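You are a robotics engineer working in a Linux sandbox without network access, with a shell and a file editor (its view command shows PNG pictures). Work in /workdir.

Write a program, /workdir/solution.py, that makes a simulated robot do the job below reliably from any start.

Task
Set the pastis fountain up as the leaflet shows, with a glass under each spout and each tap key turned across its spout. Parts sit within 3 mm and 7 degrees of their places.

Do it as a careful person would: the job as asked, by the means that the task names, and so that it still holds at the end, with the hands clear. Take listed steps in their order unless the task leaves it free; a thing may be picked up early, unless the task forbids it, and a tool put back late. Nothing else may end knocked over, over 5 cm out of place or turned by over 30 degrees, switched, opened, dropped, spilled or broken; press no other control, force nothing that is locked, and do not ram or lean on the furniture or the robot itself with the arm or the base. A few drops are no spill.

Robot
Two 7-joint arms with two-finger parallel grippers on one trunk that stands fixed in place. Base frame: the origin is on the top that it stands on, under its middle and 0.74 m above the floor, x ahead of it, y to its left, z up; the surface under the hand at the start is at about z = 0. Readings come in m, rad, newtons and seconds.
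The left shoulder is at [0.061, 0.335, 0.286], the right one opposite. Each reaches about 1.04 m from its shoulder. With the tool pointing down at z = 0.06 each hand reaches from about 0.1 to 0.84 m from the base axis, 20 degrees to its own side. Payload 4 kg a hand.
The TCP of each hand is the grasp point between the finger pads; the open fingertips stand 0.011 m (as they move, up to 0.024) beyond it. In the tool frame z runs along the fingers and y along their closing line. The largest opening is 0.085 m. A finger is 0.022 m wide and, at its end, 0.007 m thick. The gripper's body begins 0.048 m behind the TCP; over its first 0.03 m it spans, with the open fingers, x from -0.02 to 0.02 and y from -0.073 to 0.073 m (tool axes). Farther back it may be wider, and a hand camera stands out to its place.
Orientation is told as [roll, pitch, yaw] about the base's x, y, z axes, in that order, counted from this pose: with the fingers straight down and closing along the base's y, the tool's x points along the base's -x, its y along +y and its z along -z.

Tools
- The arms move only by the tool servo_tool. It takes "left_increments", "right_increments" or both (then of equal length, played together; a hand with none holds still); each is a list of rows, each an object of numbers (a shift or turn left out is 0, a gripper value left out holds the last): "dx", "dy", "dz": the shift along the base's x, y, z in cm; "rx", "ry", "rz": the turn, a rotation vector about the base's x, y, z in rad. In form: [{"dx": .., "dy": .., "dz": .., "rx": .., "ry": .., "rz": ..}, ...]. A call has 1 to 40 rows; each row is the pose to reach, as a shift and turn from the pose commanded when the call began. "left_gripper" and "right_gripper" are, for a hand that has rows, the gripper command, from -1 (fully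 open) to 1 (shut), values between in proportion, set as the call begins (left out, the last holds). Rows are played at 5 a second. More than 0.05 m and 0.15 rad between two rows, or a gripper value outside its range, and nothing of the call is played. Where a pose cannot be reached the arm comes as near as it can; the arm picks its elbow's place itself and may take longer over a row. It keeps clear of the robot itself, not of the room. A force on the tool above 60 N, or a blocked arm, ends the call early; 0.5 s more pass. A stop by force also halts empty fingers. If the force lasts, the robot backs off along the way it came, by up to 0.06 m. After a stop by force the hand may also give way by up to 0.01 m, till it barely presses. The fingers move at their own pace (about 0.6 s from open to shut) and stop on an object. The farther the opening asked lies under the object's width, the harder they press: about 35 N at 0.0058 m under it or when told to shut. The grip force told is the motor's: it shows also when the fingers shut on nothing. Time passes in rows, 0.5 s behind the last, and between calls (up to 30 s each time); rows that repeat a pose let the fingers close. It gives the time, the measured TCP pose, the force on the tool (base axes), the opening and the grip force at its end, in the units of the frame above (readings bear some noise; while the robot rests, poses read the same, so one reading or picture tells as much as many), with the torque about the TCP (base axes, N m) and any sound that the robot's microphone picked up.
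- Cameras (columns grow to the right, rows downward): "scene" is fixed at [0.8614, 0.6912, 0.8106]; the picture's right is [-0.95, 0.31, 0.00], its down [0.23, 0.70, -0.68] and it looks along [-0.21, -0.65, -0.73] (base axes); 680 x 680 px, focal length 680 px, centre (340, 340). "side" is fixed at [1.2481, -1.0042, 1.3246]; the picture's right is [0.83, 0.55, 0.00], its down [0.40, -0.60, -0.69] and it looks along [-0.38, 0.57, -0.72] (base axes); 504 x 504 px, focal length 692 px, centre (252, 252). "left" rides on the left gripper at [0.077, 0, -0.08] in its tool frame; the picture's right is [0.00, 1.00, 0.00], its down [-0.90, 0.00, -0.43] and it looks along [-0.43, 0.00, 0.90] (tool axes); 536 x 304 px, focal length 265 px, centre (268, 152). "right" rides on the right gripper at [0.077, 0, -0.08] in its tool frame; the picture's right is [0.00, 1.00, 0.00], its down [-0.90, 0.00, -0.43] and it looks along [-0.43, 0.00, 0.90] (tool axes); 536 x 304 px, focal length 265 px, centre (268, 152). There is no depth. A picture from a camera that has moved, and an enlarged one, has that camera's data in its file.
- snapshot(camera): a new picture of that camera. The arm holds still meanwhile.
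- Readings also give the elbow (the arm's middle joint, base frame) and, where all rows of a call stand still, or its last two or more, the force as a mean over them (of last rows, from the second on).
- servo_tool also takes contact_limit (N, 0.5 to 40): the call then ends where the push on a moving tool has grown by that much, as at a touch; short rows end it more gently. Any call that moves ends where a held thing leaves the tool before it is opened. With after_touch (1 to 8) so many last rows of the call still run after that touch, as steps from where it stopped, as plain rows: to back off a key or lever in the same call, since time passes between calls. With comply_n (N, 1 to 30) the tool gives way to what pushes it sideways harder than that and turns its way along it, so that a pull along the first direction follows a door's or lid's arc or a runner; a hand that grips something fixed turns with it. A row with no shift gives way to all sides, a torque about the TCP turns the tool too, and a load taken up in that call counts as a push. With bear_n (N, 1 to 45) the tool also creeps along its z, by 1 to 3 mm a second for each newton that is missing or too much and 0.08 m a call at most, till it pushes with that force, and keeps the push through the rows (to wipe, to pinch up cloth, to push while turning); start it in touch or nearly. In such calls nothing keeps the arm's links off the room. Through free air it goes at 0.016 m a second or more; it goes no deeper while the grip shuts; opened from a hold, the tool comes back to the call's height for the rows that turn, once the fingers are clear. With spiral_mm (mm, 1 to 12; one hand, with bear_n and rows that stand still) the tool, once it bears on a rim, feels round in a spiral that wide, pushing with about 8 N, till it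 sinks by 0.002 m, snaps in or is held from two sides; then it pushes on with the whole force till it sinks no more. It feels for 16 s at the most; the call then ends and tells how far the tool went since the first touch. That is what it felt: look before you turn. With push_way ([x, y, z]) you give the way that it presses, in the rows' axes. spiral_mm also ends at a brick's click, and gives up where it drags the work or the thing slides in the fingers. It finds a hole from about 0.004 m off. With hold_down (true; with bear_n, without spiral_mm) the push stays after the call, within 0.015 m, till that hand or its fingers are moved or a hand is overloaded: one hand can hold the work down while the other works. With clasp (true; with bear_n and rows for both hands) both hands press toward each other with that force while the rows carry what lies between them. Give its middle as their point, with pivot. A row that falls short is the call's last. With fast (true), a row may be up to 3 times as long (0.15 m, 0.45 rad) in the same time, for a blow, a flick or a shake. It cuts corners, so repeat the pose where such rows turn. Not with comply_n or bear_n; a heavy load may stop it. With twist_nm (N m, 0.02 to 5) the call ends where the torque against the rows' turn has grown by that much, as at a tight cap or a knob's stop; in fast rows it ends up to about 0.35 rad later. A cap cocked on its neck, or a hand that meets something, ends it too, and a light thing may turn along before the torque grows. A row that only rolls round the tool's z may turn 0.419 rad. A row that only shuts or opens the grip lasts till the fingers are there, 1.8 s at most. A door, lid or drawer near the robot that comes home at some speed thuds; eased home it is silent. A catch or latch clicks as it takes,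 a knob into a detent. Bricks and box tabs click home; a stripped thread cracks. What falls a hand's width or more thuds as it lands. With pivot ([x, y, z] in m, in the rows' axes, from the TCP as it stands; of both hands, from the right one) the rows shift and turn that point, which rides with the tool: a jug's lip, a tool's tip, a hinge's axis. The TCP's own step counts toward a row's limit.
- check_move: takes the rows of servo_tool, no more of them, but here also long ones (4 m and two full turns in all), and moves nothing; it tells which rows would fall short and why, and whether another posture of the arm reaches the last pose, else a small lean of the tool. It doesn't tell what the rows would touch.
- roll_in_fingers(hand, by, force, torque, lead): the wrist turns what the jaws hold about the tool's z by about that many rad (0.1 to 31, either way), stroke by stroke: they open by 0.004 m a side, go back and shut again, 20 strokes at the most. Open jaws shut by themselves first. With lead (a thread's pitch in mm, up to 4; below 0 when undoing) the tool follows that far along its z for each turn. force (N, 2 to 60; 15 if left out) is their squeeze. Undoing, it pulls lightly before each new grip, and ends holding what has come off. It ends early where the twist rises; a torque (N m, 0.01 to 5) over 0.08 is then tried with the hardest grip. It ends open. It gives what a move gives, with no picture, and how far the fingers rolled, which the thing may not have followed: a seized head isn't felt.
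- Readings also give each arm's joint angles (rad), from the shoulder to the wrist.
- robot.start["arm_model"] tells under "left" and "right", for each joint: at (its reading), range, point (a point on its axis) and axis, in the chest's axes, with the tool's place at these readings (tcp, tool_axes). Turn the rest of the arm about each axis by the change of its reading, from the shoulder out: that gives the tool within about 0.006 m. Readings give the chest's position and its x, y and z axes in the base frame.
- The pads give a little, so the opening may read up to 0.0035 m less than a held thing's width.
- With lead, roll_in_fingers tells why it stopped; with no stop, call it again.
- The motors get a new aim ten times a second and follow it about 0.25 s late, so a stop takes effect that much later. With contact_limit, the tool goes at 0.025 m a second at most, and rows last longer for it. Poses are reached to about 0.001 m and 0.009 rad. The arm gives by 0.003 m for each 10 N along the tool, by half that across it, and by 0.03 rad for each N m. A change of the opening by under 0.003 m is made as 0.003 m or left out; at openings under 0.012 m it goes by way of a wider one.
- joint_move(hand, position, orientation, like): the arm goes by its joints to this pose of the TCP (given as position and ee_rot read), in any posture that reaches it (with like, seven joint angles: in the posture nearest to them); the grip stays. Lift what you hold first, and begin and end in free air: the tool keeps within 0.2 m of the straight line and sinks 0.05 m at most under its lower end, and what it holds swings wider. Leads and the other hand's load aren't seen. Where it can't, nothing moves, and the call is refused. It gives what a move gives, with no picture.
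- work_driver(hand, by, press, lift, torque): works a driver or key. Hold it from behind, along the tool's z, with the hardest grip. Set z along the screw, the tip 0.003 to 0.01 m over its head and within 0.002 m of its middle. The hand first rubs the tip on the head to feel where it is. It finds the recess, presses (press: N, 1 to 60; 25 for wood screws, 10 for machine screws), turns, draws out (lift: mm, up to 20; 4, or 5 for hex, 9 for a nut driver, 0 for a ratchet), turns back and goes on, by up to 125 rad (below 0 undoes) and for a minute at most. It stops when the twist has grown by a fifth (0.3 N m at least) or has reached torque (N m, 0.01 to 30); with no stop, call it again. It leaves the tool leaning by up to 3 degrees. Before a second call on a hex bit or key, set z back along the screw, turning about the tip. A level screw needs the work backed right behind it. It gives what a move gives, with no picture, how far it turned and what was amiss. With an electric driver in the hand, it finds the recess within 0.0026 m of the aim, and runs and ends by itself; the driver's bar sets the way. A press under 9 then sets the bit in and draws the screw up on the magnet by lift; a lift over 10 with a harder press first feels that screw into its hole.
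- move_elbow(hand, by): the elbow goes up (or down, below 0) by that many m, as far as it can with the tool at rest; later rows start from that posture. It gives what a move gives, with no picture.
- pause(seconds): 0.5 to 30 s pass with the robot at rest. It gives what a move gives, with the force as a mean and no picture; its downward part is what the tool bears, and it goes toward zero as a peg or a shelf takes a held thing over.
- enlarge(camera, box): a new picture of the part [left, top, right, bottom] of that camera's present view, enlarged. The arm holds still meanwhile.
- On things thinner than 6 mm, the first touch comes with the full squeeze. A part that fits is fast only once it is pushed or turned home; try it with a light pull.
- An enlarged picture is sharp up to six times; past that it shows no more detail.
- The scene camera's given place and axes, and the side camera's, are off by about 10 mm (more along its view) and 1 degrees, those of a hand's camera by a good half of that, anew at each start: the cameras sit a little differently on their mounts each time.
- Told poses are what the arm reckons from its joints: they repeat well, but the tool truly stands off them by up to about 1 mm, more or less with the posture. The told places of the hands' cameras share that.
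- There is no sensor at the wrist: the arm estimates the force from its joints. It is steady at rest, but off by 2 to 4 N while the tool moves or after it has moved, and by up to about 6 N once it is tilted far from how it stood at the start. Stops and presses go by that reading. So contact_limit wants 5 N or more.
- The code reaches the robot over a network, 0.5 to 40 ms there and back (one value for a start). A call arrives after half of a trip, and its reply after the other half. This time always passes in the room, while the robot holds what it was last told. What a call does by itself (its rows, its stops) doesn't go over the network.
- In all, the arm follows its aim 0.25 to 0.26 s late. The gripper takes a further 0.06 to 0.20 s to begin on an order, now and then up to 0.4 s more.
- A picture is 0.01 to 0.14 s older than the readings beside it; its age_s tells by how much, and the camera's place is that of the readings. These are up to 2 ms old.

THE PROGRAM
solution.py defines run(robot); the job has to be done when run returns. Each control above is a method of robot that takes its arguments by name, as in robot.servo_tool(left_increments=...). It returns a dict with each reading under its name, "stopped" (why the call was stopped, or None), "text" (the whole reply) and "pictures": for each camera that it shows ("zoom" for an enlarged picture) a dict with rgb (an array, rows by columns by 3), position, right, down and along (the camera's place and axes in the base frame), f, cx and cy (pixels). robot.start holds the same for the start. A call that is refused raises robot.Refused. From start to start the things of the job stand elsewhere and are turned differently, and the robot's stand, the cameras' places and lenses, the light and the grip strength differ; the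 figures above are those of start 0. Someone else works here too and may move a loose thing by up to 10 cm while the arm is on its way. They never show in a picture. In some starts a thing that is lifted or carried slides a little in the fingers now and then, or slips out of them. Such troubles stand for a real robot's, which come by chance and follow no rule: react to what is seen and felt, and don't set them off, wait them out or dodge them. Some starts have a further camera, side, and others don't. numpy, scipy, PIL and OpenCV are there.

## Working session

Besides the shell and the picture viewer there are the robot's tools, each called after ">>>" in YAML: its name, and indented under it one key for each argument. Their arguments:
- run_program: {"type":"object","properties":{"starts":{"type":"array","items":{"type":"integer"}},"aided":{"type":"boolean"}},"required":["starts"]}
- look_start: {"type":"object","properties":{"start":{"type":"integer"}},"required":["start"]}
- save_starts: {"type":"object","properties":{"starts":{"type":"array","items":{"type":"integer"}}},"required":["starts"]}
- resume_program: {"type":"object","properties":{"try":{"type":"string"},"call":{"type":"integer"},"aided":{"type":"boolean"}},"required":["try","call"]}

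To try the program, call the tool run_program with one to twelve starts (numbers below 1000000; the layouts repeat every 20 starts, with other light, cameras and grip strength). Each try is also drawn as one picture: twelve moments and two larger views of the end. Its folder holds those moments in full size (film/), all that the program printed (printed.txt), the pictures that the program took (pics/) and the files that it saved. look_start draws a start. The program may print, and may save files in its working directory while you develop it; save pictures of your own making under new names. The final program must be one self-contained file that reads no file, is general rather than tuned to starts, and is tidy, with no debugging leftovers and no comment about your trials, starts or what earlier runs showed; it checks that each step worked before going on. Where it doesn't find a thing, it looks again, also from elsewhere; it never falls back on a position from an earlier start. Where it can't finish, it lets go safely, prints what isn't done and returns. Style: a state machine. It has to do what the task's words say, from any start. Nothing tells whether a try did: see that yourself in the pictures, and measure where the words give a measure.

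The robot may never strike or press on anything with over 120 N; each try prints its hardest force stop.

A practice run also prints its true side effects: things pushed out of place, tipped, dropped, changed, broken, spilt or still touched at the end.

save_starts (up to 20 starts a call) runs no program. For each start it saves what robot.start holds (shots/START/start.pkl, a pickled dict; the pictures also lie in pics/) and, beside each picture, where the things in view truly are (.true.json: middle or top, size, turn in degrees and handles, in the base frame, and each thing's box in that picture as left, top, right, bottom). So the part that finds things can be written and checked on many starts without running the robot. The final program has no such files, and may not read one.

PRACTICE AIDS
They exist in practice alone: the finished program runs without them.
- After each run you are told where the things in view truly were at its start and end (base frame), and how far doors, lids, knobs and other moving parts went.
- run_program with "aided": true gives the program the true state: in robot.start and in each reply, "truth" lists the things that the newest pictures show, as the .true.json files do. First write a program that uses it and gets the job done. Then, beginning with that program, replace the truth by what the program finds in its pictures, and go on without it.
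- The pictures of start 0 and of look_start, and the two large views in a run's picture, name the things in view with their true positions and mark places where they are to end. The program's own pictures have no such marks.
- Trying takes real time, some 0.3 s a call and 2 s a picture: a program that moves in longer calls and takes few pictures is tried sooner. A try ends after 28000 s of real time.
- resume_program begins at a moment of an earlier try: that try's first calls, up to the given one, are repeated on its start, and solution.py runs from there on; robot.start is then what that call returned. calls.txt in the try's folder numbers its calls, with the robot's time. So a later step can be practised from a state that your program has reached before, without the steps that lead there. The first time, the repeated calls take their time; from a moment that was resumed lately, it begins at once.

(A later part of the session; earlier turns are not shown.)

```bash
cd /workdir && ls && wc -l src/*.py && cat build.sh && cat src/10_geom.py src/20_parts.py
```

```text
build.sh
devlib.py
dv.py
e1.py
e2.py
e3.py
ed.py
fin.py
lib.py
modelfit.py
mont.py
nt.sh
pics
rect.py
runs
shots
slides.py
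solution.py
src
start0
tmp
truth_all.txt
  232 src/10_geom.py
  202 src/20_parts.py
  297 src/30_vision.py
  189 src/40_hand.py
  481 src/50_job.py
   50 src/90_dev.py
   31 src/91_drop.py
 1482 total
#!/bin/bash
cd /workdir
if [ "$1" = final ]; then cat src/[0-5]*.py > solution.py; else cat src/[0-5]*.py src/90_dev.py $1 > solution.py; fi
python3 -c "import solution" && wc -l solution.py
import copy
from dataclasses import dataclass

import cv2
import numpy as np
from scipy import ndimage
from scipy.optimize import least_squares
from scipy.spatial import ConvexHull
from scipy.spatial.transform import Rotation

MM = 1e-3
UP = np.array([0.0, 0.0, 1.0])
TOOL_DOWN = np.diag([-1.0, 1.0, -1.0])


# ---------------------------------------------------------------- geometry

def unit(v):
    return v / (np.linalg.norm(v, axis=-1, keepdims=True) + 1e-12)


def turn(vector):
    return Rotation.from_rotvec(vector).as_matrix()


def turn_z(angle):
    return turn(UP * angle)


def turn_between(start, end):
    return Rotation.from_matrix(end @ start.T).as_rotvec()


def wrap(angle, period):
    return (angle + period / 2) % period - period / 2


class Pose:
    """A rigid placement: origin p, and axes in the columns of R."""

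    def __init__(self, p=(0, 0, 0), R=None):
        self.p = np.array(p, float)
        self.R = np.eye(3) if R is None else np.array(R, float)

    def __matmul__(self, other):
        return Pose(self.apply(other.p), self.R @ other.R)

    def apply(self, points):
        return np.asarray(points) @ self.R.T + self.p

    def local(self, points):
        return (np.asarray(points) - self.p) @ self.R

    def inverse(self):
        return Pose(-self.p @ self.R, self.R.T)

    def shifted(self, by):
        return Pose(self.p + by, self.R)

    def turned(self, vector, about):
        return Pose(about + turn(vector) @ (self.p - about), turn(vector) @ self.R)

    def raised(self, height):
        return self.shifted(UP * height)

    def backed(self, length):
        return self.shifted(-self.R[:, 2] * length)

    @property
    def yaw(self):
        return np.arctan2(-self.R[0, 1], self.R[1, 1])

    @property
    def tilt(self):
        return np.arccos(np.clip(self.R[2, 2], -1, 1))

    @property
    def lean(self):
        """The shortest turn from upright to this pose."""
        return unit(np.cross(UP, self.R[:, 2])) * self.tilt

    def stood_up(self):
        return self.turned(-self.lean, self.p)


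def upright(p, yaw=0.0):
    return Pose(p, turn_z(yaw))


def blend(start, end, share):
    return Pose(start.p + share * (end.p - start.p), turn(share * turn_between(start.R, end.R)) @ start.R)


def angle_between(a, b):
    return np.linalg.norm(turn_between(a.R, b.R))


def apart(a, b):
    """The distance between two poses, seen from above."""
    return np.linalg.norm((a.p - b.p)[:2])


# ---------------------------------------------------------------- shapes

def spread(counts):
    """Cuts each piece into that many bits; gives each bit's piece, and its middle (0 to 1) along the piece."""
    piece = np.repeat(np.arange(len(counts)), counts)
    return piece, np.concatenate([(np.arange(n) + 0.5) / max(n, 1) for n in counts])


class Turned:
    """A body of revolution. The profile is (radius, height) in mm, counter-clockwise;
    a third entry marks a circle that shows as an edge also where it is no outline."""

    CELL = 0.25 * MM

    def __init__(self, profile, pose=None, clear=False, spacing=2.0):
        self.pose, self.clear = pose or Pose(), clear
        self.profile = np.array([q[:2] for q in profile], float) * MM
        self.crease = np.array([len(q) > 2 for q in profile])
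        self.step = np.roll(self.profile, -1, 0) - self.profile
        self.normals = unit(np.c_[self.step[:, 1], -self.step[:, 0]])
        self.circle, share = spread(4 * np.ceil(self.profile[:, 0] * np.pi / 2 / (spacing * MM)).astype(int))
        self.outward = np.c_[np.cos(2 * np.pi * share), np.sin(2 * np.pi * share)]
        walls = (self.normals[:, 0] > 1e-6) * np.linalg.norm(self.step, axis=1)
        self.wall, self.share = spread(np.ceil(walls / (spacing * MM)).astype(int))
        radius, height = self.profile[self.circle].T
        self.rims = np.c_[self.outward * radius[:, None], height]
        self.corners = self.pose.apply(self.rims)
        self.low = np.array([0.0, self.profile[:, 1].min()]) - 4 * self.CELL
        cells = (self.profile - self.low) / self.CELL
        cells[self.profile[:, 0] == 0, 0] = -4
        mask = np.zeros(np.ceil(cells.max(0))[::-1].astype(int) + 4, np.uint8)
        cv2.fillPoly(mask, [np.round((cells - 0.5) * 16).astype(np.int32)], 1, shift=4)
        self.mask = ndimage.distance_transform_edt(mask) > 2.1

    def inside(self, points):
        q = self.pose.local(points)
        col = (np.hypot(q[..., 0], q[..., 1]) - self.low[0]) / self.CELL
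        row = (q[..., 2] - self.low[1]) / self.CELL
        return self.mask[np.clip(row, 0, self.mask.shape[0] - 1).astype(int),
                         np.clip(col, 0, self.mask.shape[1] - 1).astype(int)]

    def edges(self, eye):
        """Points and tangents along the circles and outlines that are edges, seen from the eye."""
        eye = self.pose.local(eye)
        sight = np.c_[self.outward @ eye[:2], np.full(len(self.rims), eye[2])] - self.profile[self.circle]
        before, after = ((sight * self.normals[i]).sum(1) > 0 for i in (self.circle - 1, self.circle))
        shown = (before != after) | (self.crease[self.circle] & (before | self.clear))
        points, tangents = [self.rims[shown]], [self.outward[shown] @ [[0, 1, 0], [-1, 0, 0]]]
        start, step, normal = self.profile[self.wall], self.step[self.wall], self.normals[self.wall]
        cosine = (start[:, 0] - normal[:, 1] * (eye[2] - start[:, 1]) / normal[:, 0]) / (np.hypot(*eye[:2]) + 1e-9)
        shown = np.abs(cosine) < 1
        spot, step = (start + self.share[:, None] * step)[shown], step[shown]
        for side in (-1, 1):
            angle = np.arctan2(eye[1], eye[0]) + side * np.arccos(cosine[shown])
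            outward = np.c_[np.cos(angle), np.sin(angle)]
            points.append(np.c_[outward * spot[:, :1], spot[:, 1]])
            tangents.append(unit(np.c_[outward * step[:, :1], step[:, 1]]))
        return self.pose.apply(np.vstack(points)), np.vstack(tangents) @ self.pose.R.T


class Block:
    """A convex body from its corners in mm."""

    clear = False

    def __init__(self, corners, creases=True, spacing=1.5):
        self.corners, self.creases = np.array(corners, float) * MM, creases
        hull = ConvexHull(self.corners)
        self.planes = hull.equations
        points, tangents, faces = [], [], []
        for i, simplex in enumerate(hull.simplices):
            for k, j in enumerate(hull.neighbors[i]):
                if j > i and self.planes[i, :3] @ self.planes[j, :3] < 0.999:
                    a, b = self.corners[np.delete(simplex, k)]
                    count = int(np.linalg.norm(b - a) / (spacing * MM))
                    for n in range(count):
                        points.append(a + (b - a) * (n + 1) / (count + 1))
                        tangents.append(unit(b - a))
                        faces.append((i, j))
        self.points, self.tangents, self.faces = np.array(points), np.array(tangents), np.array(faces)

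    def inside(self, points):
        return (points @ self.planes[:, :3].T + self.planes[:, 3]).max(-1) < -0.3 * MM

    def edges(self, eye):
        facing = (self.planes[:, :3] @ eye + self.planes[:, 3] > 0)[self.faces].sum(1)
        shown = (facing == 1) | (self.creases & (facing == 2))
        return self.points[shown], self.tangents[shown]


def box(xs, ys, zs):
    return [(x, y, z) for x in xs for y in ys for z in zs]


class Shape:
    """A part made of bodies; its origin is the middle of its underside."""

    def __init__(self, *bodies):
        self.bodies = bodies
        self.corners = np.vstack([body.corners for body in bodies])
        self.middle = (self.corners.min(0) + self.corners.max(0)) / 2
        self.height = self.corners[:, 2].max()
        self.radius = np.linalg.norm(self.corners[:, :2], axis=1).max()
        self.core = np.linalg.norm(bodies[0].corners[:, :2], axis=1).max()
        self.opaque = [body for body in bodies if not body.clear]
        self.bounds = np.array([(body.corners.min(0), body.corners.max(0)) for body in self.opaque])

    def hides(self, points, eye):
        """Which of the points lie behind the opaque bodies, seen from the eye."""
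        hidden = np.zeros(len(points), bool)
        if not self.opaque:
            return hidden
        way = unit(eye - points)
        walls = (self.bounds[:, :, None] - points) / (way + 1e-12)
        enters = np.maximum(walls.min(1).max(-1), 0.5 * MM)
        leaves = np.minimum(walls.max(1).min(-1), np.linalg.norm(eye - points, axis=1))
        for body, enter, leave in zip(self.opaque, enters, leaves):
            hit = np.flatnonzero((leave > enter) & ~hidden)
            if len(hit):
                steps = np.linspace(0, 1, int(np.clip((leave - enter)[hit].max() / (0.6 * MM), 4, 150)))
                along = enter[hit, None] + (leave - enter)[hit, None] * steps
                hidden[hit] = body.inside(points[hit, None] + along[..., None] * way[hit, None]).any(1)
        return hidden

    def seen_from(self, eye, most=2000):
        """Points and tangents along the edges that show from the eye."""
        points, tangents = (np.vstack(column) for column in zip(*(body.edges(eye) for body in self.bodies)))
        pick = np.linspace(0, len(points) - 1, min(most, len(points))).astype(int)
        pick = pick[~self.hides(points[pick], eye)]
        return points[pick], tangents[pick]


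# ---------------------------------------------------------------- the fountain's parts

TABLE, BOARD, MARBLE = 0.0, 12 * MM, 16 * MM
QUARTER = np.pi / 2
DIAGONALS = [turn_z(QUARTER * (k + 0.5)) for k in range(4)]


def rod(start, end, radius):
    along = unit(end - start)
    across = unit(np.cross(along, [0.3, 0.7, 0.1]))
    length = np.linalg.norm(end - start)
    return Turned([(0, 0), (radius, 0), (radius, length), (0, length)],
                  Pose(start * MM, np.c_[across, np.cross(along, across), along]))


def foot_shape():
    ring = [(20.4, 16, 1), (23.9, 16, 1), (23.9, 20.6), (21.4, 20.6)]
    return Shape(Turned([(0, 0), (114, 0), (114, 13.4), (112.4, 16), (0, 16)], spacing=4),
                 Turned([(0, 16), (27.9, 16, 1), (26.8, 19.5), (0, 19.5)]),
                 Block(box((-5.5, 5.5), (-5.5, 5.5), (19.5, 42.3))),
                 *(Turned(ring, Pose(R[:, 0] * 80 * MM)) for R in DIAGONALS))


def stem_shape():
    return Shape(Turned([(0, 0), (22, 0, 1), (22, 3.4), (14.1, 24.7), (7.9, 30.2), (12, 39.2), (12.9, 40.2),
                         (12, 41.2), (12, 55), (12.9, 56), (12, 57), (7.1, 76.6), (14, 85.6), (14, 88.7, 1),
                         (0, 88.7)]),
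                 Block(box((-5.4, 5.4), (-5.4, 5.4), (88.7, 102)), spacing=1.0))


def glass_shape():
    return Shape(Turned([(0, 0), (18.4, 0), (19.1, 1.5), (19, 10), (21.8, 33.7, 1), (21.95, 35.1, 1),
                         (25.9, 74, 1), (24, 74, 1), (16.85, 11.8, 1), (0, 11.8)], clear=True))


def crown_shape():
    bodies = [Turned([(0, 0), (16.6, 0), (19, 3.3), (19, 15.2), (21, 22.2), (21, 25, 1), (9, 25), (9, 42),
                      (7, 46, 1), (0, 46)])]
    tap = [(0, 6), (8.95, 6), (8.95, 24, 1), (6.6, 24, 1), (5, 21), (5, 8), (0, 8)]
    for out in (R[:, 0] for R in DIAGONALS):
        bodies += [Turned(tap, Pose(out * 60 * MM)),
                   rod(out * 17 + UP * 14, out * 53 + UP * 14, 3.7),
                   rod(out * 67 + UP * 14, out * 75.7 + UP * 13, 2.9),
                   rod(out * 77.9 + UP * 11.5, out * 80.1 + UP * 5, 2.9)]
    return Shape(*bodies)


def key_shape():
    wing = [(5, 2.9, 18.6), (13, 2.9, 28.5), (11.8, 2.9, 34.6), (10.6, 2.2, 36.9)]
    return Shape(Turned([(0, 0), (3.4, 0), (4.7, 2.6), (4.7, 16), (7.9, 16), (7.9, 17.7), (0, 19.5)], spacing=1.1),
                 Block([q for x, y, z in wing for q in box((-x, x), (-y, y), (z,))], creases=False, spacing=1.0))


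def seal_shape():
    return Shape(Turned([(9.95, 0, 1), (21, 0, 1), (21, 5, 1), (9.95, 5, 1)]))


def globe_shape():
    slopes = np.linspace(-np.arccos(22.5 / 54.9), np.arccos(28 / 54.9), 17)
    belly = list(zip(54.9 * np.cos(slopes), 56.5 + 44.5 * np.sin(slopes)))
    return Shape(Turned([(9.55, 0), (22.5, 0), (22.5, 16, 1), (9.55, 16, 1)]),
                 Turned([(0, 16), *belly, (28, 110, 1), (25, 110, 1), (25, 95), (0, 95)], clear=True))


def strainer_shape():
    return Shape(Turned([(0, 0), (21, 0), (24.35, 5.5), (24.35, 28), (28.5, 28), (28.5, 30), (27, 30), (27, 41, 1),
                         (25, 41, 1), (25, 30), (22.4, 30), (22.4, 3.3), (0, 3.3)]))


def lid_shape():
    return Shape(Turned([(0, 0), (22.3, 0), (24.15, 3.1), (24.15, 8), (29, 8), (29, 9), (20.2, 16), (4, 19.3),
                         (4, 23.2), (7.9, 24.2), (7.9, 32.5), (5.9, 35), (0, 35)]))


def is_brass(r, g, b):
    return b < 0.6 * g < 0.6 * r


def is_black(r, g, b):
    return max(r, g, b) < 90


def is_red(r, g, b):
    return r > 1.5 * max(g, b)


def is_steel(r, g, b):
    return b > 0.45 * r and b > 0.58 * g


def spots(radius, height):
    return np.array([turn_z(k * QUARTER / 2) @ [radius, 0, height] for k in range(8)]) * MM


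@dataclass(eq=False)
class Kind:
    """A kind of part: how it looks, and how it is gripped and fitted. Lengths are in m."""

    name: str
    shape: Shape
    period: float = 0.0     # the turn after which it looks the same; 0 if it is round
    colour: tuple = ()      # a test of red, green and blue, and the spots where it holds
    plain: float = 0.7      # how well its edges agree with a picture of it, as a rule
    stands: float = BOARD   # the height of its underside where it is laid out
    width: float = 0.0      # across the fingers
    opening: float = 0.0    # of the fingers before and after the grip
    pinch: float = 0.0      # height of the fingertips over its underside
    ahead: float = 0.0      # how far it is held toward the hand's camera, so that more of it shows
    depth: float = 0.0      # how far it sinks from the mouth of its place to its seat
    play: float = 0.6 * MM  # how far it may be off its line as it enters
    stand_off: float = 0.0  # how far aside it is held so that its place shows
    drop: float = 0.0       # how far over its seat it is let go
    tilts: tuple = ()       # at which it may come to rest after a fall, in rad
    waist: tuple = ()       # where along its axis it is gripped when it lies, and its width there


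FOOT = Kind("foot", foot_shape(), QUARTER, plain=0.85, stands=TABLE)
STEM = Kind("stem", stem_shape(), QUARTER, (is_brass, spots(6, 60)), 0.7,
            width=0.0121, opening=0.030, pinch=0.091, depth=0.0225, play=0.45 * MM, stand_off=0.035,
            tilts=(0.15, 1.665), waist=(0.048, 0.0258))
GLASS = Kind("glass", glass_shape(), 0, (), 0.6,
             width=0.0515, opening=0.070, pinch=0.057, depth=0.005, play=0.8 * MM, stand_off=0.045,
             tilts=(0.15, 1.477), waist=(0.020, 0.043))
CROWN = Kind("crown", crown_shape(), QUARTER, (is_brass, spots(14, 22)), 0.65,
             width=0.0415, opening=0.060, pinch=0.009, depth=0.0137, play=0.45 * MM, stand_off=0.035)
KEY = Kind("tap key", key_shape(), np.pi, (is_black, spots(0.5, 30)), 0.7, stands=0.014,
           width=0.0059, opening=0.026, pinch=0.022, ahead=0.002, depth=0.016, stand_off=0.015, drop=2.5 * MM,
           tilts=(1.344, 1.815), waist=(0.002, 0.0094))
SEAL = Kind("seal", seal_shape(), 0, (is_red, spots(15.5, 4)), 0.85, stands=0.022,
            width=0.0418, opening=0.058, pinch=0.002, depth=0.021, stand_off=0.035, tilts=(0.3,))
GLOBE = Kind("globe", globe_shape(), 0, (), 0.65,
             width=0.0573, opening=0.075, pinch=0.097, depth=0.016, stand_off=0.080, tilts=(0.15,))
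STRAINER = Kind("strainer", strainer_shape(), 0, (is_steel, spots(12, 25)), 0.8,
                width=0.0573, opening=0.072, pinch=0.0315, depth=0.028, stand_off=0.050,
                tilts=(0.2, 1.39), waist=(0.010, 0.0487))
LID = Kind("lid", lid_shape(), 0, (is_brass, spots(21, 13)), 0.75,
           width=0.0161, opening=0.035, pinch=0.022, depth=0.008, stand_off=0.050, drop=0.3 * MM, tilts=(0.25,))
LOOSE_KINDS = (STEM, GLASS, CROWN, KEY, SEAL, GLOBE, STRAINER, LID)


@dataclass(eq=False)
class Place:
    """Where a part belongs: on which earlier place, and how it sits in that part's frame."""

    kind: Kind
    base: "Place"
    seat: Pose

    @property
    def on_foot(self):
        return self.base.on_foot @ self.seat if self.base else self.seat


def leaflet():
    """The places in the order of the leaflet's steps."""
    foot = Place(FOOT, None, Pose())
    stem = Place(STEM, foot, Pose(UP * 19.7 * MM))
    glasses = [Place(GLASS, foot, Pose(R @ [80 * MM, 0, 16 * MM])) for R in DIAGONALS]
    crown = Place(CROWN, stem, Pose(UP * 88.3 * MM))
    keys = [Place(KEY, crown, Pose(R @ [60 * MM, 0, 8 * MM], R @ turn_z(QUARTER))) for R in DIAGONALS]
    seal = Place(SEAL, crown, Pose(UP * 25 * MM))
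    globe = Place(GLOBE, crown, Pose(UP * 30 * MM))
    strainer = Place(STRAINER, globe, Pose(UP * 82 * MM))
    lid = Place(LID, strainer, Pose(UP * 33 * MM))
    return [foot, stem, *glasses, crown, *keys, seal, globe, strainer, lid]


@dataclass(eq=False)
class Part:
    """A part as it was last seen."""

    kind: Kind
    pose: Pose

    @property
    def corners(self):
        return self.pose.apply(self.kind.shape.corners)

    @property
    def middle(self):
        return self.pose.apply(self.kind.shape.middle)

    @property
    def lies(self):
        return bool(self.kind.waist) and self.pose.tilt > 1.1

    @property
    def width(self):
        return self.kind.waist[1] if self.lies else self.kind.width

    @property
    def opening(self):
        return max(self.kind.opening, self.width + 0.014)

    def overlaps(self, other):
        """Whether the two would fill the same room."""
        mine, theirs = self.kind.shape, other.kind.shape
        if np.linalg.norm((self.middle - other.middle)[:2]) < 0.6 * (mine.core + theirs.core):
            return self.corners[:, 2].min() < other.pose.apply(theirs.bodies[0].corners)[:, 2].max() - 3 * MM
        return False
```

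```bash
cd /workdir && cat src/40_hand.py
```

```text
# ---------------------------------------------------------------- moving

FULL_OPENING = 0.085
TOUCH = 6.0
POSTURE = np.array([-0.4, 0.5, -0.9, 1.5, 0.4, 1.4, 2.4])


class Trouble(Exception):
    """A step did not go as it should."""


def fingertip(width):
    """How far the fingertips stand beyond the TCP at that opening."""
    swing = (width / 2 - 0.005) / 0.057
    return 0.024 - 0.0526 * (1 - np.sqrt(1 - swing ** 2))


def finger_blocks(width):
    """The corners, in the tool frame, of three convex pieces for each finger."""
    tip, half = fingertip(width) / MM, width / 2 / MM
    pieces = [box((-11, 11), (half, half + 8), (tip - 39, tip - 0.5)),
              box((-9, 9), (half + 6, half + 16), (tip - 45, tip - 6)),
              box((-20, 20), (half + 1, half + 22), (tip - 38,)) + box((-20, 20), (5, 74), (-50,))]
    return [np.array(piece) * [MM, side * MM, MM] for piece in pieces for side in (-1, 1)]


def room(points, opening):
    """How far the nearest of these points, in the tool frame, lies from the hand or from its way up."""
    half = opening / 2
    pieces = np.array([(0, 0.011, half + 0.016, fingertip(opening)), (0, 0.02, half + 0.035, -0.02),
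                       (0, 0.04, 0.075, -0.045), (0.077, 0.025, 0.045, -0.06)])[:, :, None]
    middle, depth, breadth, bottom = pieces.transpose(1, 0, 2)
    x, y, z = points.T
    return np.max([np.abs(x - middle) - depth, np.abs(y) - breadth, z - bottom], axis=0).min()


def pointing_down(position, yaw):
    return Pose(position, turn_z(yaw) @ TOOL_DOWN)


class Hand:
    """One arm with its gripper and camera."""

    def __init__(self, robot, side):
        self.robot, self.side = robot, side
        self.sign = 1 if side == "left" else -1
        self.take_readings(robot.start)
        self.aim = self.pose
        self.load, self.load_width = None, 0.0
        self.mount = Pose()
        self.camera = View(robot.start["pictures"][side])
        self.lens = self.pose.inverse() @ self.camera.told
        model = robot.start["arm_model"][side]
        joints = np.array(model["point"])
        self.shoulder = joints[1] + robot.start["chest position"]
        self.wrist = -UP * np.linalg.norm(joints[5] - model["tcp"])
        self.reach = np.linalg.norm(joints[3] - joints[1]) + np.linalg.norm(joints[5] - joints[3]) - 0.008
        self.rest = pointing_down(self.shoulder + [0.42, self.sign * 0.08, 0.03], self.sign * 0.8)

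    def take_readings(self, reply):
        position, angles, self.width, self.squeeze, self.joints = (
            reply[f"{self.side}_{name}"] for name in ("position", "ee_rot", "width", "grasp_force", "joint angles"))
        self.pose = Pose(position, Rotation.from_euler("xyz", angles).as_matrix() @ TOOL_DOWN)

    @property
    def holds(self):
        return self.width > self.load_width - 3 * MM and self.squeeze > 2

    @property
    def load_pose(self):
        return self.pose @ self.load.pose

    def yaw_of(self, pose):
        """The tool's yaw, counted within this wrist's range."""
        return self.sign * POSTURE[6] + wrap(pose.yaw - self.sign * POSTURE[6], 2 * np.pi)

    def reaches(self, pose):
        return (np.linalg.norm(pose.apply(self.wrist) - self.shoulder) < self.reach
                and -0.25 < self.sign * self.yaw_of(pose) < np.pi + 0.25)

    def within_reach(self, pose):
        """The pose, drawn toward the shoulder on its level as far as is needed to reach it."""
        arm = pose.apply(self.wrist) - self.shoulder
        excess = np.linalg.norm(arm[:2]) - np.sqrt(self.reach ** 2 - arm[2] ** 2)
        return pose.shifted(-unit(arm * [1, 1, 0]) * max(0.0, excess))

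    def play(self, poses, opening=None, **options):
        """Goes through the poses, one for each row. Tells why the robot stopped early, if it did."""
        steps = [np.r_[(pose.p - self.aim.p) * 100, turn_between(self.aim.R, pose.R)] for pose in poses]
        options[f"{self.side}_increments"] = [dict(zip(("dx", "dy", "dz", "rx", "ry", "rz"), map(float, step)))
                                              for step in steps]
        if opening is not None:
            options[f"{self.side}_gripper"] = float(np.clip(1 - 2 * opening / FULL_OPENING, -1, 1))
        reply = self.robot.servo_tool(**options)
        self.take_readings(reply)
        exact = not reply["stopped"] and "bear_n" not in options and np.linalg.norm(self.pose.p - poses[-1].p) < 4 * MM
        self.aim = blend(poses[-1], self.pose, 0.25) if exact else self.pose
        if self.load and not self.holds:
            raise Trouble(f"the {self.load.kind.name} has left the fingers")
        return reply["stopped"]

    def line(self, start, goal, stride):
        """Rows from one pose to another that begin and end gently."""
        spin = self.yaw_of(goal) - self.yaw_of(start)
        unspun = Pose(goal.p, turn_z(-spin) @ goal.R)
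        rows = max(np.linalg.norm(goal.p - start.p) / stride,
                   (abs(spin) + np.linalg.norm(turn_between(start.R, unspun.R))) / 0.11)
        shares = np.linspace(0, 1, int(np.ceil(1.3 * rows + 1e-6)) + 1)[1:]
        poses = []
        for share in shares - 0.3 * np.sin(2 * np.pi * shares) / (2 * np.pi):
            pose = blend(start, unspun, share)
            poses.append(Pose(pose.p, turn_z(spin * share) @ pose.R))
        return poses

    def go(self, *goals, opening=None):
        """Moves through free air by way of these poses, and comes to rest."""
        poses = [self.aim]
        for goal in goals:
            poses += self.line(poses[-1], goal, 0.025 if self.load else 0.04)
        poses = poses[1:] + [goals[-1]]
        for first in range(0, len(poses), 24):
            stopped = self.play(poses[first:first + 24], opening)
            if stopped or np.linalg.norm(self.pose.p - poses[:first + 24][-1].p) > 5 * MM:
                raise Trouble(f"the {self.side} hand did not get there: {stopped or 'out of reach'}")

    def feel(self, goal, stride=4 * MM):
        """Moves slowly to a pose; tells whether it touched something on the way."""
        poses = self.line(self.aim, goal, max(stride, np.linalg.norm(goal.p - self.aim.p) / 28))
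        return bool(self.play(poses + [goal], contact_limit=TOUCH))

    def set_fingers(self, opening):
        self.play([self.aim], opening)

    def take(self, part, grip):
        """Moves to a grip and closes the fingers, which bring the part into line with them."""
        if self.feel(grip):
            raise Trouble(f"the fingers met something beside the {part.kind.name}")
        self.set_fingers(part.width - 4 * MM)
        self.play([self.aim] * 2)
        if abs(self.width - part.width) > 3 * MM:
            raise Trouble(f"the fingers missed the {part.kind.name}")
        self.load = Part(part.kind, Pose(self.pose.local(part.pose.p) * [1, 0, 1], grip.R.T @ part.pose.R))
        self.load_width = part.width

    def let_go(self, opening):
        self.load = None
        self.set_fingers(opening)

    def unwind(self):
        """Brings an arm that is wound the other way round into its usual posture, high over the table."""
        if np.abs(self.joints - POSTURE).max() > 2.5:
            high = pointing_down(self.shoulder + [0.46, 0, 0.14], 0.0)
            self.go(self.aim.raised(high.p[2] - self.aim.p[2]), high)
            self.take_readings(self.robot.joint_move(hand=self.side, position=high.p.tolist(),
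                                                     orientation=[0, 0, 0], like=POSTURE.tolist()))
            self.aim = self.pose

    def zoom(self, points, margin):
        """An enlarged view of some points, with a margin about them."""
        self.camera.told, self.camera.mount = self.pose @ self.lens, self.mount
        pixels, size = self.camera.project(points), np.array(self.camera.free.shape[::-1])
        half = np.ptp(pixels, axis=0) / 2 + margin * self.camera.scale(points.mean(0))
        half = np.clip(max(half / size), 1 / 12, 0.5) * size
        middle = np.clip((pixels.min(0) + pixels.max(0)) / 2, half, size - half)
        corners = [int(round(v)) for v in (*(middle - half), *(middle + half))]
        return self.view_of(self.robot.enlarge(camera=self.side, box=corners)["pictures"]["zoom"])

    def look(self, part):
        return self.zoom(part.corners, 10 * MM)

    def look_near(self, point, radius):
        return self.zoom(point[None], radius)

    def look_around(self):
        return self.view_of(self.robot.snapshot(camera=self.side)["pictures"][self.side])

    def view_of(self, picture):
        """The view in a new picture. The camera's told place on the tool shifts a little with the posture,
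        and the load goes with it."""
        view = View(picture, self.mount)
        before, self.lens = self.lens, self.pose.inverse() @ view.told
        if self.load:
            self.load.pose = self.lens @ before.inverse() @ self.load.pose
        return view.covered(self.pose.apply(block) for block in finger_blocks(self.width))

    def past_load(self, view):
        return view.covered((self.load_pose.apply(body.corners) for body in self.load.kind.shape.bodies), 4 * MM)
```

```bash
cd /workdir && cat src/50_job.py
```

```text
# ---------------------------------------------------------------- the job

CLEARANCE = 0.02
SURE = 0.7
MOST_SETBACKS = 12
WORK_AREA = np.array([0.55, 0.0, 0.0]), 0.32
SIDE = 0.29


class Job:
    """The state machine. Each state is a method that returns the next state, or None at the end."""

    def __init__(self, robot):
        self.robot = robot
        self.hands = [Hand(robot, "left"), Hand(robot, "right")]
        self.places = leaflet()
        self.fitted, self.loose = {}, []
        self.foot_seen_by = {}
        self.hand, self.place, self.part, self.lost = self.hands[0], None, None, None
        self.resume, self.in_doubt = self.get_ready, False
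        self.setbacks, self.setbacks_at_grasp = 0, 0

    def run(self):
        state = self.get_ready
        while state:
            try:
                state = state()
            except (Trouble, self.robot.Refused) as trouble:
                print(f"{state.__name__}: {trouble}")
                self.setbacks += 1
                state = self.recover if self.setbacks < MOST_SETBACKS + 8 else None
        left = [place.kind.name for place in self.places if place not in self.fitted]
        print("Not done: " + ", ".join(left) if left else "The fountain is set up.")

    # what is known of the table

    @property
    def foot(self):
        return self.fitted[self.places[0]]

    def parts(self, but=None):
        return [part for part in (*self.fitted.values(), *self.loose) if part is not but]

    def missing(self, kind):
        return sum(place.kind is kind for place in self.places) > sum(part.kind is kind for part in self.parts())

    def open_places(self):
        """The empty places, but for those that the crown or the globe has put out of reach."""
        first = max(self.places.index(place) for place in self.fitted if place.kind in (FOOT, CROWN, GLOBE))
        return [place for place in self.places[first:] if place not in self.fitted]

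    def hand_for(self, point):
        return self.hands[int(point[1] < self.foot.pose.p[1])]

    def other(self, hand):
        return self.hands[self.hands[0] is hand]

    def seat(self, place):
        """Where a place's part belongs, from where the part under it is."""
        base = self.fitted[place.base].pose
        if place.kind in (STEM, CROWN):
            base = upright(base.p, self.foot.pose.yaw)
        return base @ place.seat

    def target(self, place):
        """The seat, shifted within its play toward where it is meant to be over the foot."""
        seat = self.seat(place)
        off = ((self.foot_seen_by[self.hand] @ place.on_foot).p - seat.p) * [1, 1, 0]
        return seat.shifted(unit(off) * min(np.linalg.norm(off), 0.45 * MM))

    # ways through the room

    def top_near(self, start, end, radius):
        """The highest point of the parts within a radius of a way, seen from above."""
        way, top = (end - start)[:2], BOARD
        for corners in (part.corners for part in self.parts()):
            along = np.clip((corners - start)[:, :2] @ way / (way @ way + 1e-9), 0, 1)
            near = np.linalg.norm((corners - start)[:, :2] - along[:, None] * way, axis=1) < radius
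            top = max(top, corners[near, 2].max(initial=BOARD))
        return top

    def clear_height(self, hand, start, end):
        """The least height of the TCP at which the hand and its load pass over everything on a way."""
        below, radius = 0.025, hand.width / 2 + 0.02
        if hand.load:
            below = max(below, hand.load.corners[:, 2].max())
            radius = max(radius, np.linalg.norm(hand.load.corners[:, :2], axis=1).max())
        return CLEARANCE + max(self.top_near(start, end, radius + 0.025) + below, self.top_near(start, end, 0.125))

    def cross(self, hand, goal, opening=None):
        """Up, across and down to a pose."""
        start = hand.aim
        height = self.clear_height(hand, start.p, goal.p)
        corners = [hand.within_reach(pose.raised(height - pose.p[2])) for pose in (start, goal) if pose.p[2] < height]
        hand.go(*corners, goal, opening=opening)

    def park(self, hand):
        if apart(hand.aim, hand.rest) > 0.01:
            self.cross(hand, hand.rest)

    def travel(self, hand, goal, opening=None):
        """Crosses to a pose, with the other hand out of the way."""
        self.park(self.other(hand))
        self.hand = hand
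        self.cross(hand, goal, opening)

    def look_out(self, hand, point, yaw, height, slant):
        """Takes the TCP to that height, where the camera sees a point at a slant from straight down."""
        pose = pointing_down([*point[:2], height], hand.sign * yaw)
        back = (pose.apply(hand.lens.p)[2] - point[2]) * np.tan(slant) - hand.lens.p[0]
        pose = hand.within_reach(pose.shifted(pose.R[:, 0] * back))
        pose.p[2] = max(height, self.clear_height(hand, pose.p, pose.p))
        self.travel(hand, pose, FULL_OPENING)

    def tool_yaws(self, hand, kind, yaw):
        """The yaws of the tool that suit a part turned by that yaw, the handiest first."""
        period = kind.period or np.pi / 8
        yaws = wrap(yaw if kind.period else 0, period) + period * np.arange(-10, 11)
        yaws = [y for y in yaws if -0.25 < hand.sign * y < np.pi + 0.25]
        return sorted(yaws, key=lambda y: abs(hand.sign * y - 1.0))

    # getting to know the table

    def get_ready(self):
        for hand in self.hands:
            self.hand = hand
            hand.unwind()
        self.resume = self.find_foot
        return self.find_foot

    def views_of_table(self):
        for hand in self.hands:
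            yield View(self.robot.start["pictures"][hand.side])
        for hand in self.hands:
            self.look_out(hand, WORK_AREA[0], 0.5 * (self.setbacks % 3), 0.33, 0.2)
            yield hand.look_around()

    def find_foot(self):
        for view in self.views_of_table():
            for score, foot in search(FOOT, [view], *WORK_AREA, most=3)[:1]:
                self.note("foot", score)
                if score > SURE:
                    self.fitted[self.places[0]] = foot
                    return self.calibrate
        raise Trouble("the foot is not found")

    def calibrate(self):
        """Finds how each hand's camera sits on its mount, from views all round the foot."""
        for hand in self.hands:
            views, poses = [], []
            for yaw, aside in ((0.0, 0.12), (0.0, -0.02), (1.5, 0.0), (3.0, 0.0)):
                self.look_out(hand, self.foot.pose.p + [0, hand.sign * aside, 0], yaw, 0.2, 0.35)
                view = hand.look_near(self.foot.pose.p, 0.135)
                pose = search(FOOT, [view], self.foot.pose.p, 0.04, most=1)[0][1].pose
                pose = upright(pose.p, self.foot.pose.yaw + wrap(pose.yaw - self.foot.pose.yaw, QUARTER))
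                for reach in (6 * MM, 3 * MM):
                    pose = fit(FOOT.shape, pose, [view], [0.01] * 3 + [0.03] * 3, reach)
                self.seen("calibrate", FOOT, pose, view, likeness(Part(FOOT, pose), [view]))
                if likeness(Part(FOOT, pose), [view]) < SURE:
                    raise Trouble("the foot is not where it was")
                views.append(view)
                poses.append(pose)
            hand.mount, self.foot.pose = solve_mount(views, poses)
            self.foot_seen_by[hand] = self.foot.pose
        self.resume = self.choose
        return self.survey

    def examine(self, part):
        """Takes a close look at a resting part and corrects its pose. Tells whether it is there."""
        view, others = self.hand.look(part), self.parts(but=part)
        part.pose = refine(part, [view], others)
        self.seen("examine", part.kind, part.pose, view, likeness(part, [view], others), others)
        return likeness(part, [view], others) > SURE

    def study(self, part):
        """Finds how a part that may have fallen rests, from close by on two sides. Tells whether it is there."""
        hand, views, others = self.hand_for(part.middle), [], self.parts(but=part)
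        for yaw in np.array([1.7, 0.1]) + 0.5 * (self.setbacks % 3):
            self.look_out(hand, part.middle, yaw, part.corners[:, 2].max() + 0.1, 0.35)
            views.append(hand.look(part))
        before = part.pose
        part.pose = refine_fallen(part, views, others)
        self.seen("study", part.kind, part.pose, views, likeness(part, views, others), others, before)
        return likeness(part, views, others) > SURE

    def look_for(self, kinds, centre, half, fallen=False):
        """Searches a square from two sides for missing parts, and takes a close look at each find."""
        hand, views, finds = self.hand_for(centre), [], []
        for yaw in np.array([0.0, 1.5]) + 0.5 * (self.setbacks % 3):
            self.look_out(hand, centre, yaw, 0.30, 0.3)
            views.append(hand.look_near(centre, half))
        self.surveyed(centre, views)
        for kind in filter(self.missing, kinds):
            finds += search(kind, views, centre, half, self.parts(), 8 if kind in (GLASS, KEY) else 3, fallen=fallen)
        finds = [part for score, part in sorted(finds, key=lambda find: -find[0]) if score > 0.45]
        for part in finds[:3] if fallen else finds:
            if self.missing(part.kind) and not any(part.overlaps(other) for other in self.parts()):
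                if self.study(part) if fallen else self.examine(part):
                    self.loose.append(part)

    def survey(self):
        """Looks over each hand's side of the foot for the loose parts."""
        for hand in self.hands:
            self.look_for(LOOSE_KINDS, self.foot.pose.p + [0, hand.sign * SIDE, 0], 0.2)
        return self.choose

    def hunt(self):
        """Looks for the part that is wanted: first where it was lost, then all over the table."""
        kind = self.place.kind
        squares = [(self.foot.pose.p + [0, aside, 0], 0.2) for aside in (SIDE, -SIDE, 0)]
        if self.lost is not None:
            squares.insert(0, (self.lost * [1, 1, 0], 0.14))
        for centre, half in squares:
            self.look_for([kind], centre, half, fallen=True)
            if not self.missing(kind):
                self.lost = None
                return self.choose
        self.setbacks += 3
        raise Trouble(f"the {kind.name} is not found")

    # taking a part

    def choose(self):
        """Takes the next step of the leaflet; of like parts, the one nearest to a place of its kind."""
        empty = self.open_places()
        if self.in_doubt or not empty:
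            return self.inspect
        self.place = empty[0]
        if self.missing(self.place.kind):
            return self.hunt
        pairs = [(place, part) for place in empty for part in self.loose if place.kind is part.kind is self.place.kind]
        self.place, self.part = min(pairs, key=lambda pair: pair[1].lies + apart(self.seat(pair[0]), pair[1].pose))
        return self.approach

    def grips(self, hand, part):
        """The tool poses for taking a part, the handiest first: by its top, or by its waist if it lies."""
        kind, pose = part.kind, part.pose
        if part.lies:
            waist = pose.apply(UP * kind.waist[0])
            tips = max(part.corners[:, 2].min() + 2 * MM, waist[2] - 0.012)
            return [pointing_down([*waist[:2], tips + fingertip(part.width)], np.arctan2(pose.R[1, 2], pose.R[0, 2]))]
        over = [kind.ahead, 0, kind.pinch + fingertip(kind.width)]
        return [pointing_down(pose.p + turn_z(yaw) @ over, yaw).turned(pose.lean, pose.p)
                for yaw in self.tool_yaws(hand, kind, pose.stood_up().yaw)]

    def best_grip(self, hand, part):
        """The handiest grip that leaves the open fingers room about a part."""
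        def cramp(grip):
            rooms = [room(grip.local(other.corners), part.opening) for other in self.parts(but=part)]
            return -min(*rooms, 0.012) + (not hand.reaches(grip.raised(0.05)))
        return min(self.grips(hand, part), key=cramp)

    def nearest_grip(self, hand, part, tool):
        return min(self.grips(hand, part), key=lambda grip: angle_between(grip, tool))

    def approach(self):
        """Comes down over the part, until two looks in a row show it in one place."""
        part, kind, hand = self.part, self.part.kind, self.hand_for(self.part.middle)
        grip = self.best_grip(hand, part)
        self.travel(hand, grip.raised(max(self.clear_height(hand, grip.p, grip.p) - grip.p[2], 0.05)), part.opening)
        for look in range(5):
            before = part.pose
            if not self.examine(part):
                self.loose.remove(part)
                self.lost = before.p
                raise Trouble(f"the {kind.name} is not where it was")
            if look and apart(before, part.pose) < 1.5 * MM:
                return self.grasp
            grip = self.best_grip(hand, part)
            hover = grip.backed(part.corners[:, 2].max() + 0.012 + fingertip(part.width) - grip.p[2])
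            hand.go(hover.raised(hand.aim.p[2] - hover.p[2]), hover)
        raise Trouble(f"the {kind.name} does not stand still")

    def grasp(self):
        hand, part = self.hand, self.part
        hand.take(part, self.nearest_grip(hand, part, hand.aim))
        self.loose.remove(part)
        self.setbacks_at_grasp = self.setbacks
        if not part.lies:
            hand.load.pose = self.measure_load(lifted=False)
        hand.go(hand.aim.raised(0.025))
        return self.hand_over if part.lies else self.carry

    def hand_over(self):
        """Passes a part that was lying to the other hand, which takes it by its top. Each hand leans halfway."""
        giver, taker, part = self.hand, self.other(self.hand), self.part
        spot = self.foot.pose.p + [-0.05, giver.sign * 0.25, 0]
        level = pointing_down(spot, giver.sign * 3 * QUARTER).raised(self.clear_height(giver, spot, spot) + 0.04)
        self.travel(giver, level)
        giver.go(level.turned(-giver.load_pose.lean / 2, level.p))
        offered = Part(part.kind, giver.load_pose)
        grip = self.nearest_grip(taker, offered, pointing_down(spot, np.pi))
        self.hand = taker
        self.cross(taker, grip.backed(0.08), part.kind.opening)
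        taker.go(grip.backed(0.035))
        self.seen("offered", part.kind, offered.pose, taker.look(offered), 0, (), giver.pose)
        taker.take(offered, grip)
        giver.let_go(part.opening)
        part.pose = Pose([*part.middle[:2], part.corners[:, 2].min()], (taker.rest @ taker.load.pose).R)
        giver.go(giver.aim.backed(0.1))
        taker.go(pointing_down(taker.aim.backed(0.05).p, taker.aim.yaw))
        taker.load.pose = self.measure_load(lifted=part.kind is not KEY)
        return self.carry

    def measure_load(self, lifted=True):
        """How the load sits in the fingers now."""
        hand, kind = self.hand, self.hand.load.kind
        view = hand.look(Part(kind, hand.load_pose))
        score, pose = refine_held(Part(kind, hand.load_pose), view, hand.pose, lifted)
        self.seen("load", kind, pose, view, score, (), hand.load_pose)
        if lifted and score < 0.3:
            raise Trouble(f"the {kind.name} is not seen in the fingers")
        return hand.pose.inverse() @ pose

    # fitting it

    def tool_for(self, seat):
        """The tool pose that puts the load on a seat, at the yaw nearest to the tool's present one."""
        hand, kind = self.hand, self.hand.load.kind
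        now = (hand.aim @ hand.load.pose).yaw
        yaw = now - wrap(now - seat.yaw, kind.period) if kind.period else now
        return upright(seat.p, yaw) @ hand.load.pose.inverse()

    def carry(self):
        """Brings the load beside its place, so that the place shows."""
        hand, kind = self.hand, self.place.kind
        seat = self.seat(self.place)
        beside = pointing_down(seat.p, self.tool_yaws(hand, kind, seat.yaw)[0])
        beside = beside.shifted(-beside.R[:, 0] * kind.stand_off)
        beside.p[2] = self.clear_height(hand, beside.p, seat.p)
        self.travel(hand, beside)
        return self.sight

    def sight(self):
        """Measures the part on which the load is to sit."""
        hand, base = self.hand, self.fitted[self.place.base]
        others = self.parts(but=base)
        view = hand.past_load(hand.look_near(self.seat(self.place).p + UP * self.place.kind.depth / 2, 0.05))
        slack = standing(3 * MM, 0.01 if base.kind.period else 1e-4)
        found = Part(base.kind, fit(base.kind.shape, base.pose, [view], slack, 4 * MM, others))
        self.seen("sight", base.kind, found.pose, view, likeness(found, [view], others, 0.02), others, base.pose)
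        if likeness(found, [view], others, 0.02) < 0.8:
            self.follow_fountain()
            raise Trouble(f"the {base.kind.name} is not where it was")
        base.pose = found.pose
        if base is self.foot:
            self.foot_seen_by[hand] = base.pose
        return self.line_up

    def follow_fountain(self):
        """Looks whether the foot has been moved with all that is on it, or the part under the load alone."""
        hand, base = self.hand, self.fitted[self.place.base]
        view, before = hand.past_load(hand.look_around()), self.foot.pose
        for score, foot in search(FOOT, [view], before.p, 0.12, most=3, least=0.3)[:1]:
            if score > 0.6:
                move = upright(foot.pose.p, before.yaw + wrap(foot.pose.yaw - before.yaw, QUARTER)) @ before.inverse()
                for part in self.fitted.values():
                    part.pose = move @ part.pose
                self.foot_seen_by = {seer: move @ pose for seer, pose in self.foot_seen_by.items()}
        found = Part(base.kind, refine(base, [view], self.parts(but=base), 0.3))
        if likeness(found, [view], self.parts(but=base), 0.3) > 0.6:
            base.pose = found.pose

    def line_up(self):
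        """Holds the load just over the mouth of its place."""
        hand, kind = self.hand, self.place.kind
        mouth = self.target(self.place).raised(kind.depth + 2 * MM)
        above = self.tool_for(mouth.raised(0.013))
        hand.go(above.raised(max(0, hand.aim.p[2] - above.p[2])), above)
        hand.load.pose = self.measure_load()
        if hand.feel(self.tool_for(mouth), 3 * MM):
            raise Trouble(f"the {kind.name} met something over its place")
        for _ in range(8):
            miss = (hand.load_pose.p - mouth.p) * [1, 1, 0]
            if np.linalg.norm(miss) < kind.play:
                break
            hand.play([hand.aim.shifted(-0.6 * miss)] * 2)
        if np.linalg.norm(self.measure_load().p - hand.load.pose.p) > 2 * MM:
            raise Trouble(f"the {kind.name} slid in the fingers")
        return self.insert

    def gap(self):
        """How far the load is over the height at which it is let go."""
        return self.hand.load_pose.p[2] - self.seat(self.place).p[2] - self.place.kind.drop

    def insert(self):
        hand, kind = self.hand, self.place.kind
        touched = hand.feel(hand.aim.raised(-self.gap()), 1.5 * MM)
        self.note("insert", touched, (hand.load_pose.p - self.target(self.place).p) / MM)
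        if self.gap() > 3 * MM and kind in (STEM, CROWN):
            hand.play([hand.aim] * 3, bear_n=8, spiral_mm=4)
            self.note("spiral", (hand.load_pose.p - self.target(self.place).p) / MM)
        if self.gap() > 3 * MM:
            raise Trouble(f"the {kind.name} does not go in")
        return self.release

    def release(self):
        hand, kind = self.hand, self.place.kind
        self.fitted[self.place] = Part(kind, self.seat(self.place))
        hand.let_go(kind.opening)
        hand.go(hand.aim.raised(kind.shape.height - kind.pinch + 0.025))
        return self.verify

    # checking

    def check(self, place, leeway):
        """Takes a close look at a fitted part. If it is off its seat, it counts as loose or lost again."""
        part, seat = self.fitted[place], self.seat(place)
        kind, others, view = part.kind, self.parts(but=part), self.hand.look(part)
        spin, lift = 0.05 if kind.period else 1e-4, 0.2 * MM if kind is KEY else 2 * MM
        if kind is KEY:
            part.pose = seat
        found = Part(kind, fit(kind.shape, part.pose, [view], [2 * MM, 2 * MM, lift, 0.02, 0.02, spin], 3 * MM, others))
        score = likeness(found, [view], others, 0.3)
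        self.seen("check", kind, found.pose, view, score, others, seat)
        if (score > 0.55 and np.linalg.norm(found.pose.p - seat.p) < leeway
                and angle_between(seat, found.pose) < min(0.1, 5 * MM / kind.shape.radius)):
            part.pose = fit(kind.shape, part.pose, [view], standing(2 * MM, spin), 3 * MM, others)
            return
        del self.fitted[place]
        part.pose = found.pose
        self.loose.append(part)
        raise Trouble(f"the {kind.name} is not on its seat")

    def verify(self):
        self.check(self.place, 2.8 * MM)
        return self.choose

    def inspect(self):
        """Checks from both sides the fitted parts that a knock would shift."""
        places = [place for place in self.places
                  if place.kind in (GLASS, CROWN, KEY, LID) and place in self.fitted and place.base in self.fitted]
        for hand in self.hands if places else ():
            self.look_out(hand, self.foot.pose.p + [0, hand.sign * 0.15, 0.1], 0.0, 0.32, 0.25)
            for place in places:
                if place.kind in (CROWN, LID) or self.hand_for(self.seat(place).p) is hand:
                    self.check(place, 5 * MM)
        self.in_doubt = False
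        return self.choose if self.open_places() else self.finish

    # setbacks, and the end

    def recover(self):
        """Gets the hand clear of things, and goes back to the start of the step."""
        hand = self.hand
        self.debug_recover()
        if self.part and apart(hand.pose, self.foot.pose) < 0.15:
            self.in_doubt = True
        if hand.load and not hand.holds:
            self.lost, hand.load = hand.pose.p, None
        if self.part and not hand.load:
            hand.set_fingers(max(hand.width, self.part.opening))
        hand.go(hand.within_reach(hand.aim.backed(0.04)))
        self.hand = self.other(hand) if self.other(hand).load else hand
        if not self.hand.load:
            return self.resume if self.setbacks < MOST_SETBACKS else self.finish
        if self.setbacks >= min(self.setbacks_at_grasp + 3, MOST_SETBACKS):
            return self.put_back
        return self.hand_over if self.part.lies else self.carry

    def put_back(self):
        """Sets the load down where it came from, to be taken anew."""
        hand, part = self.hand, self.part
        down = (part.pose @ hand.load.pose.inverse()).raised(part.kind.drop)
        if self.setbacks < MOST_SETBACKS + 2:
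            self.travel(hand, down.raised(0.03))
        hand.feel(hand.aim.raised(down.p[2] - hand.aim.p[2]))
        hand.let_go(part.opening)
        self.loose.append(part)
        hand.go(hand.within_reach(hand.aim.backed(0.05)))
        return self.choose if self.setbacks < MOST_SETBACKS else self.finish

    def finish(self):
        for hand in self.hands:
            self.park(hand)


def run(robot):
    Job(robot).run()
```

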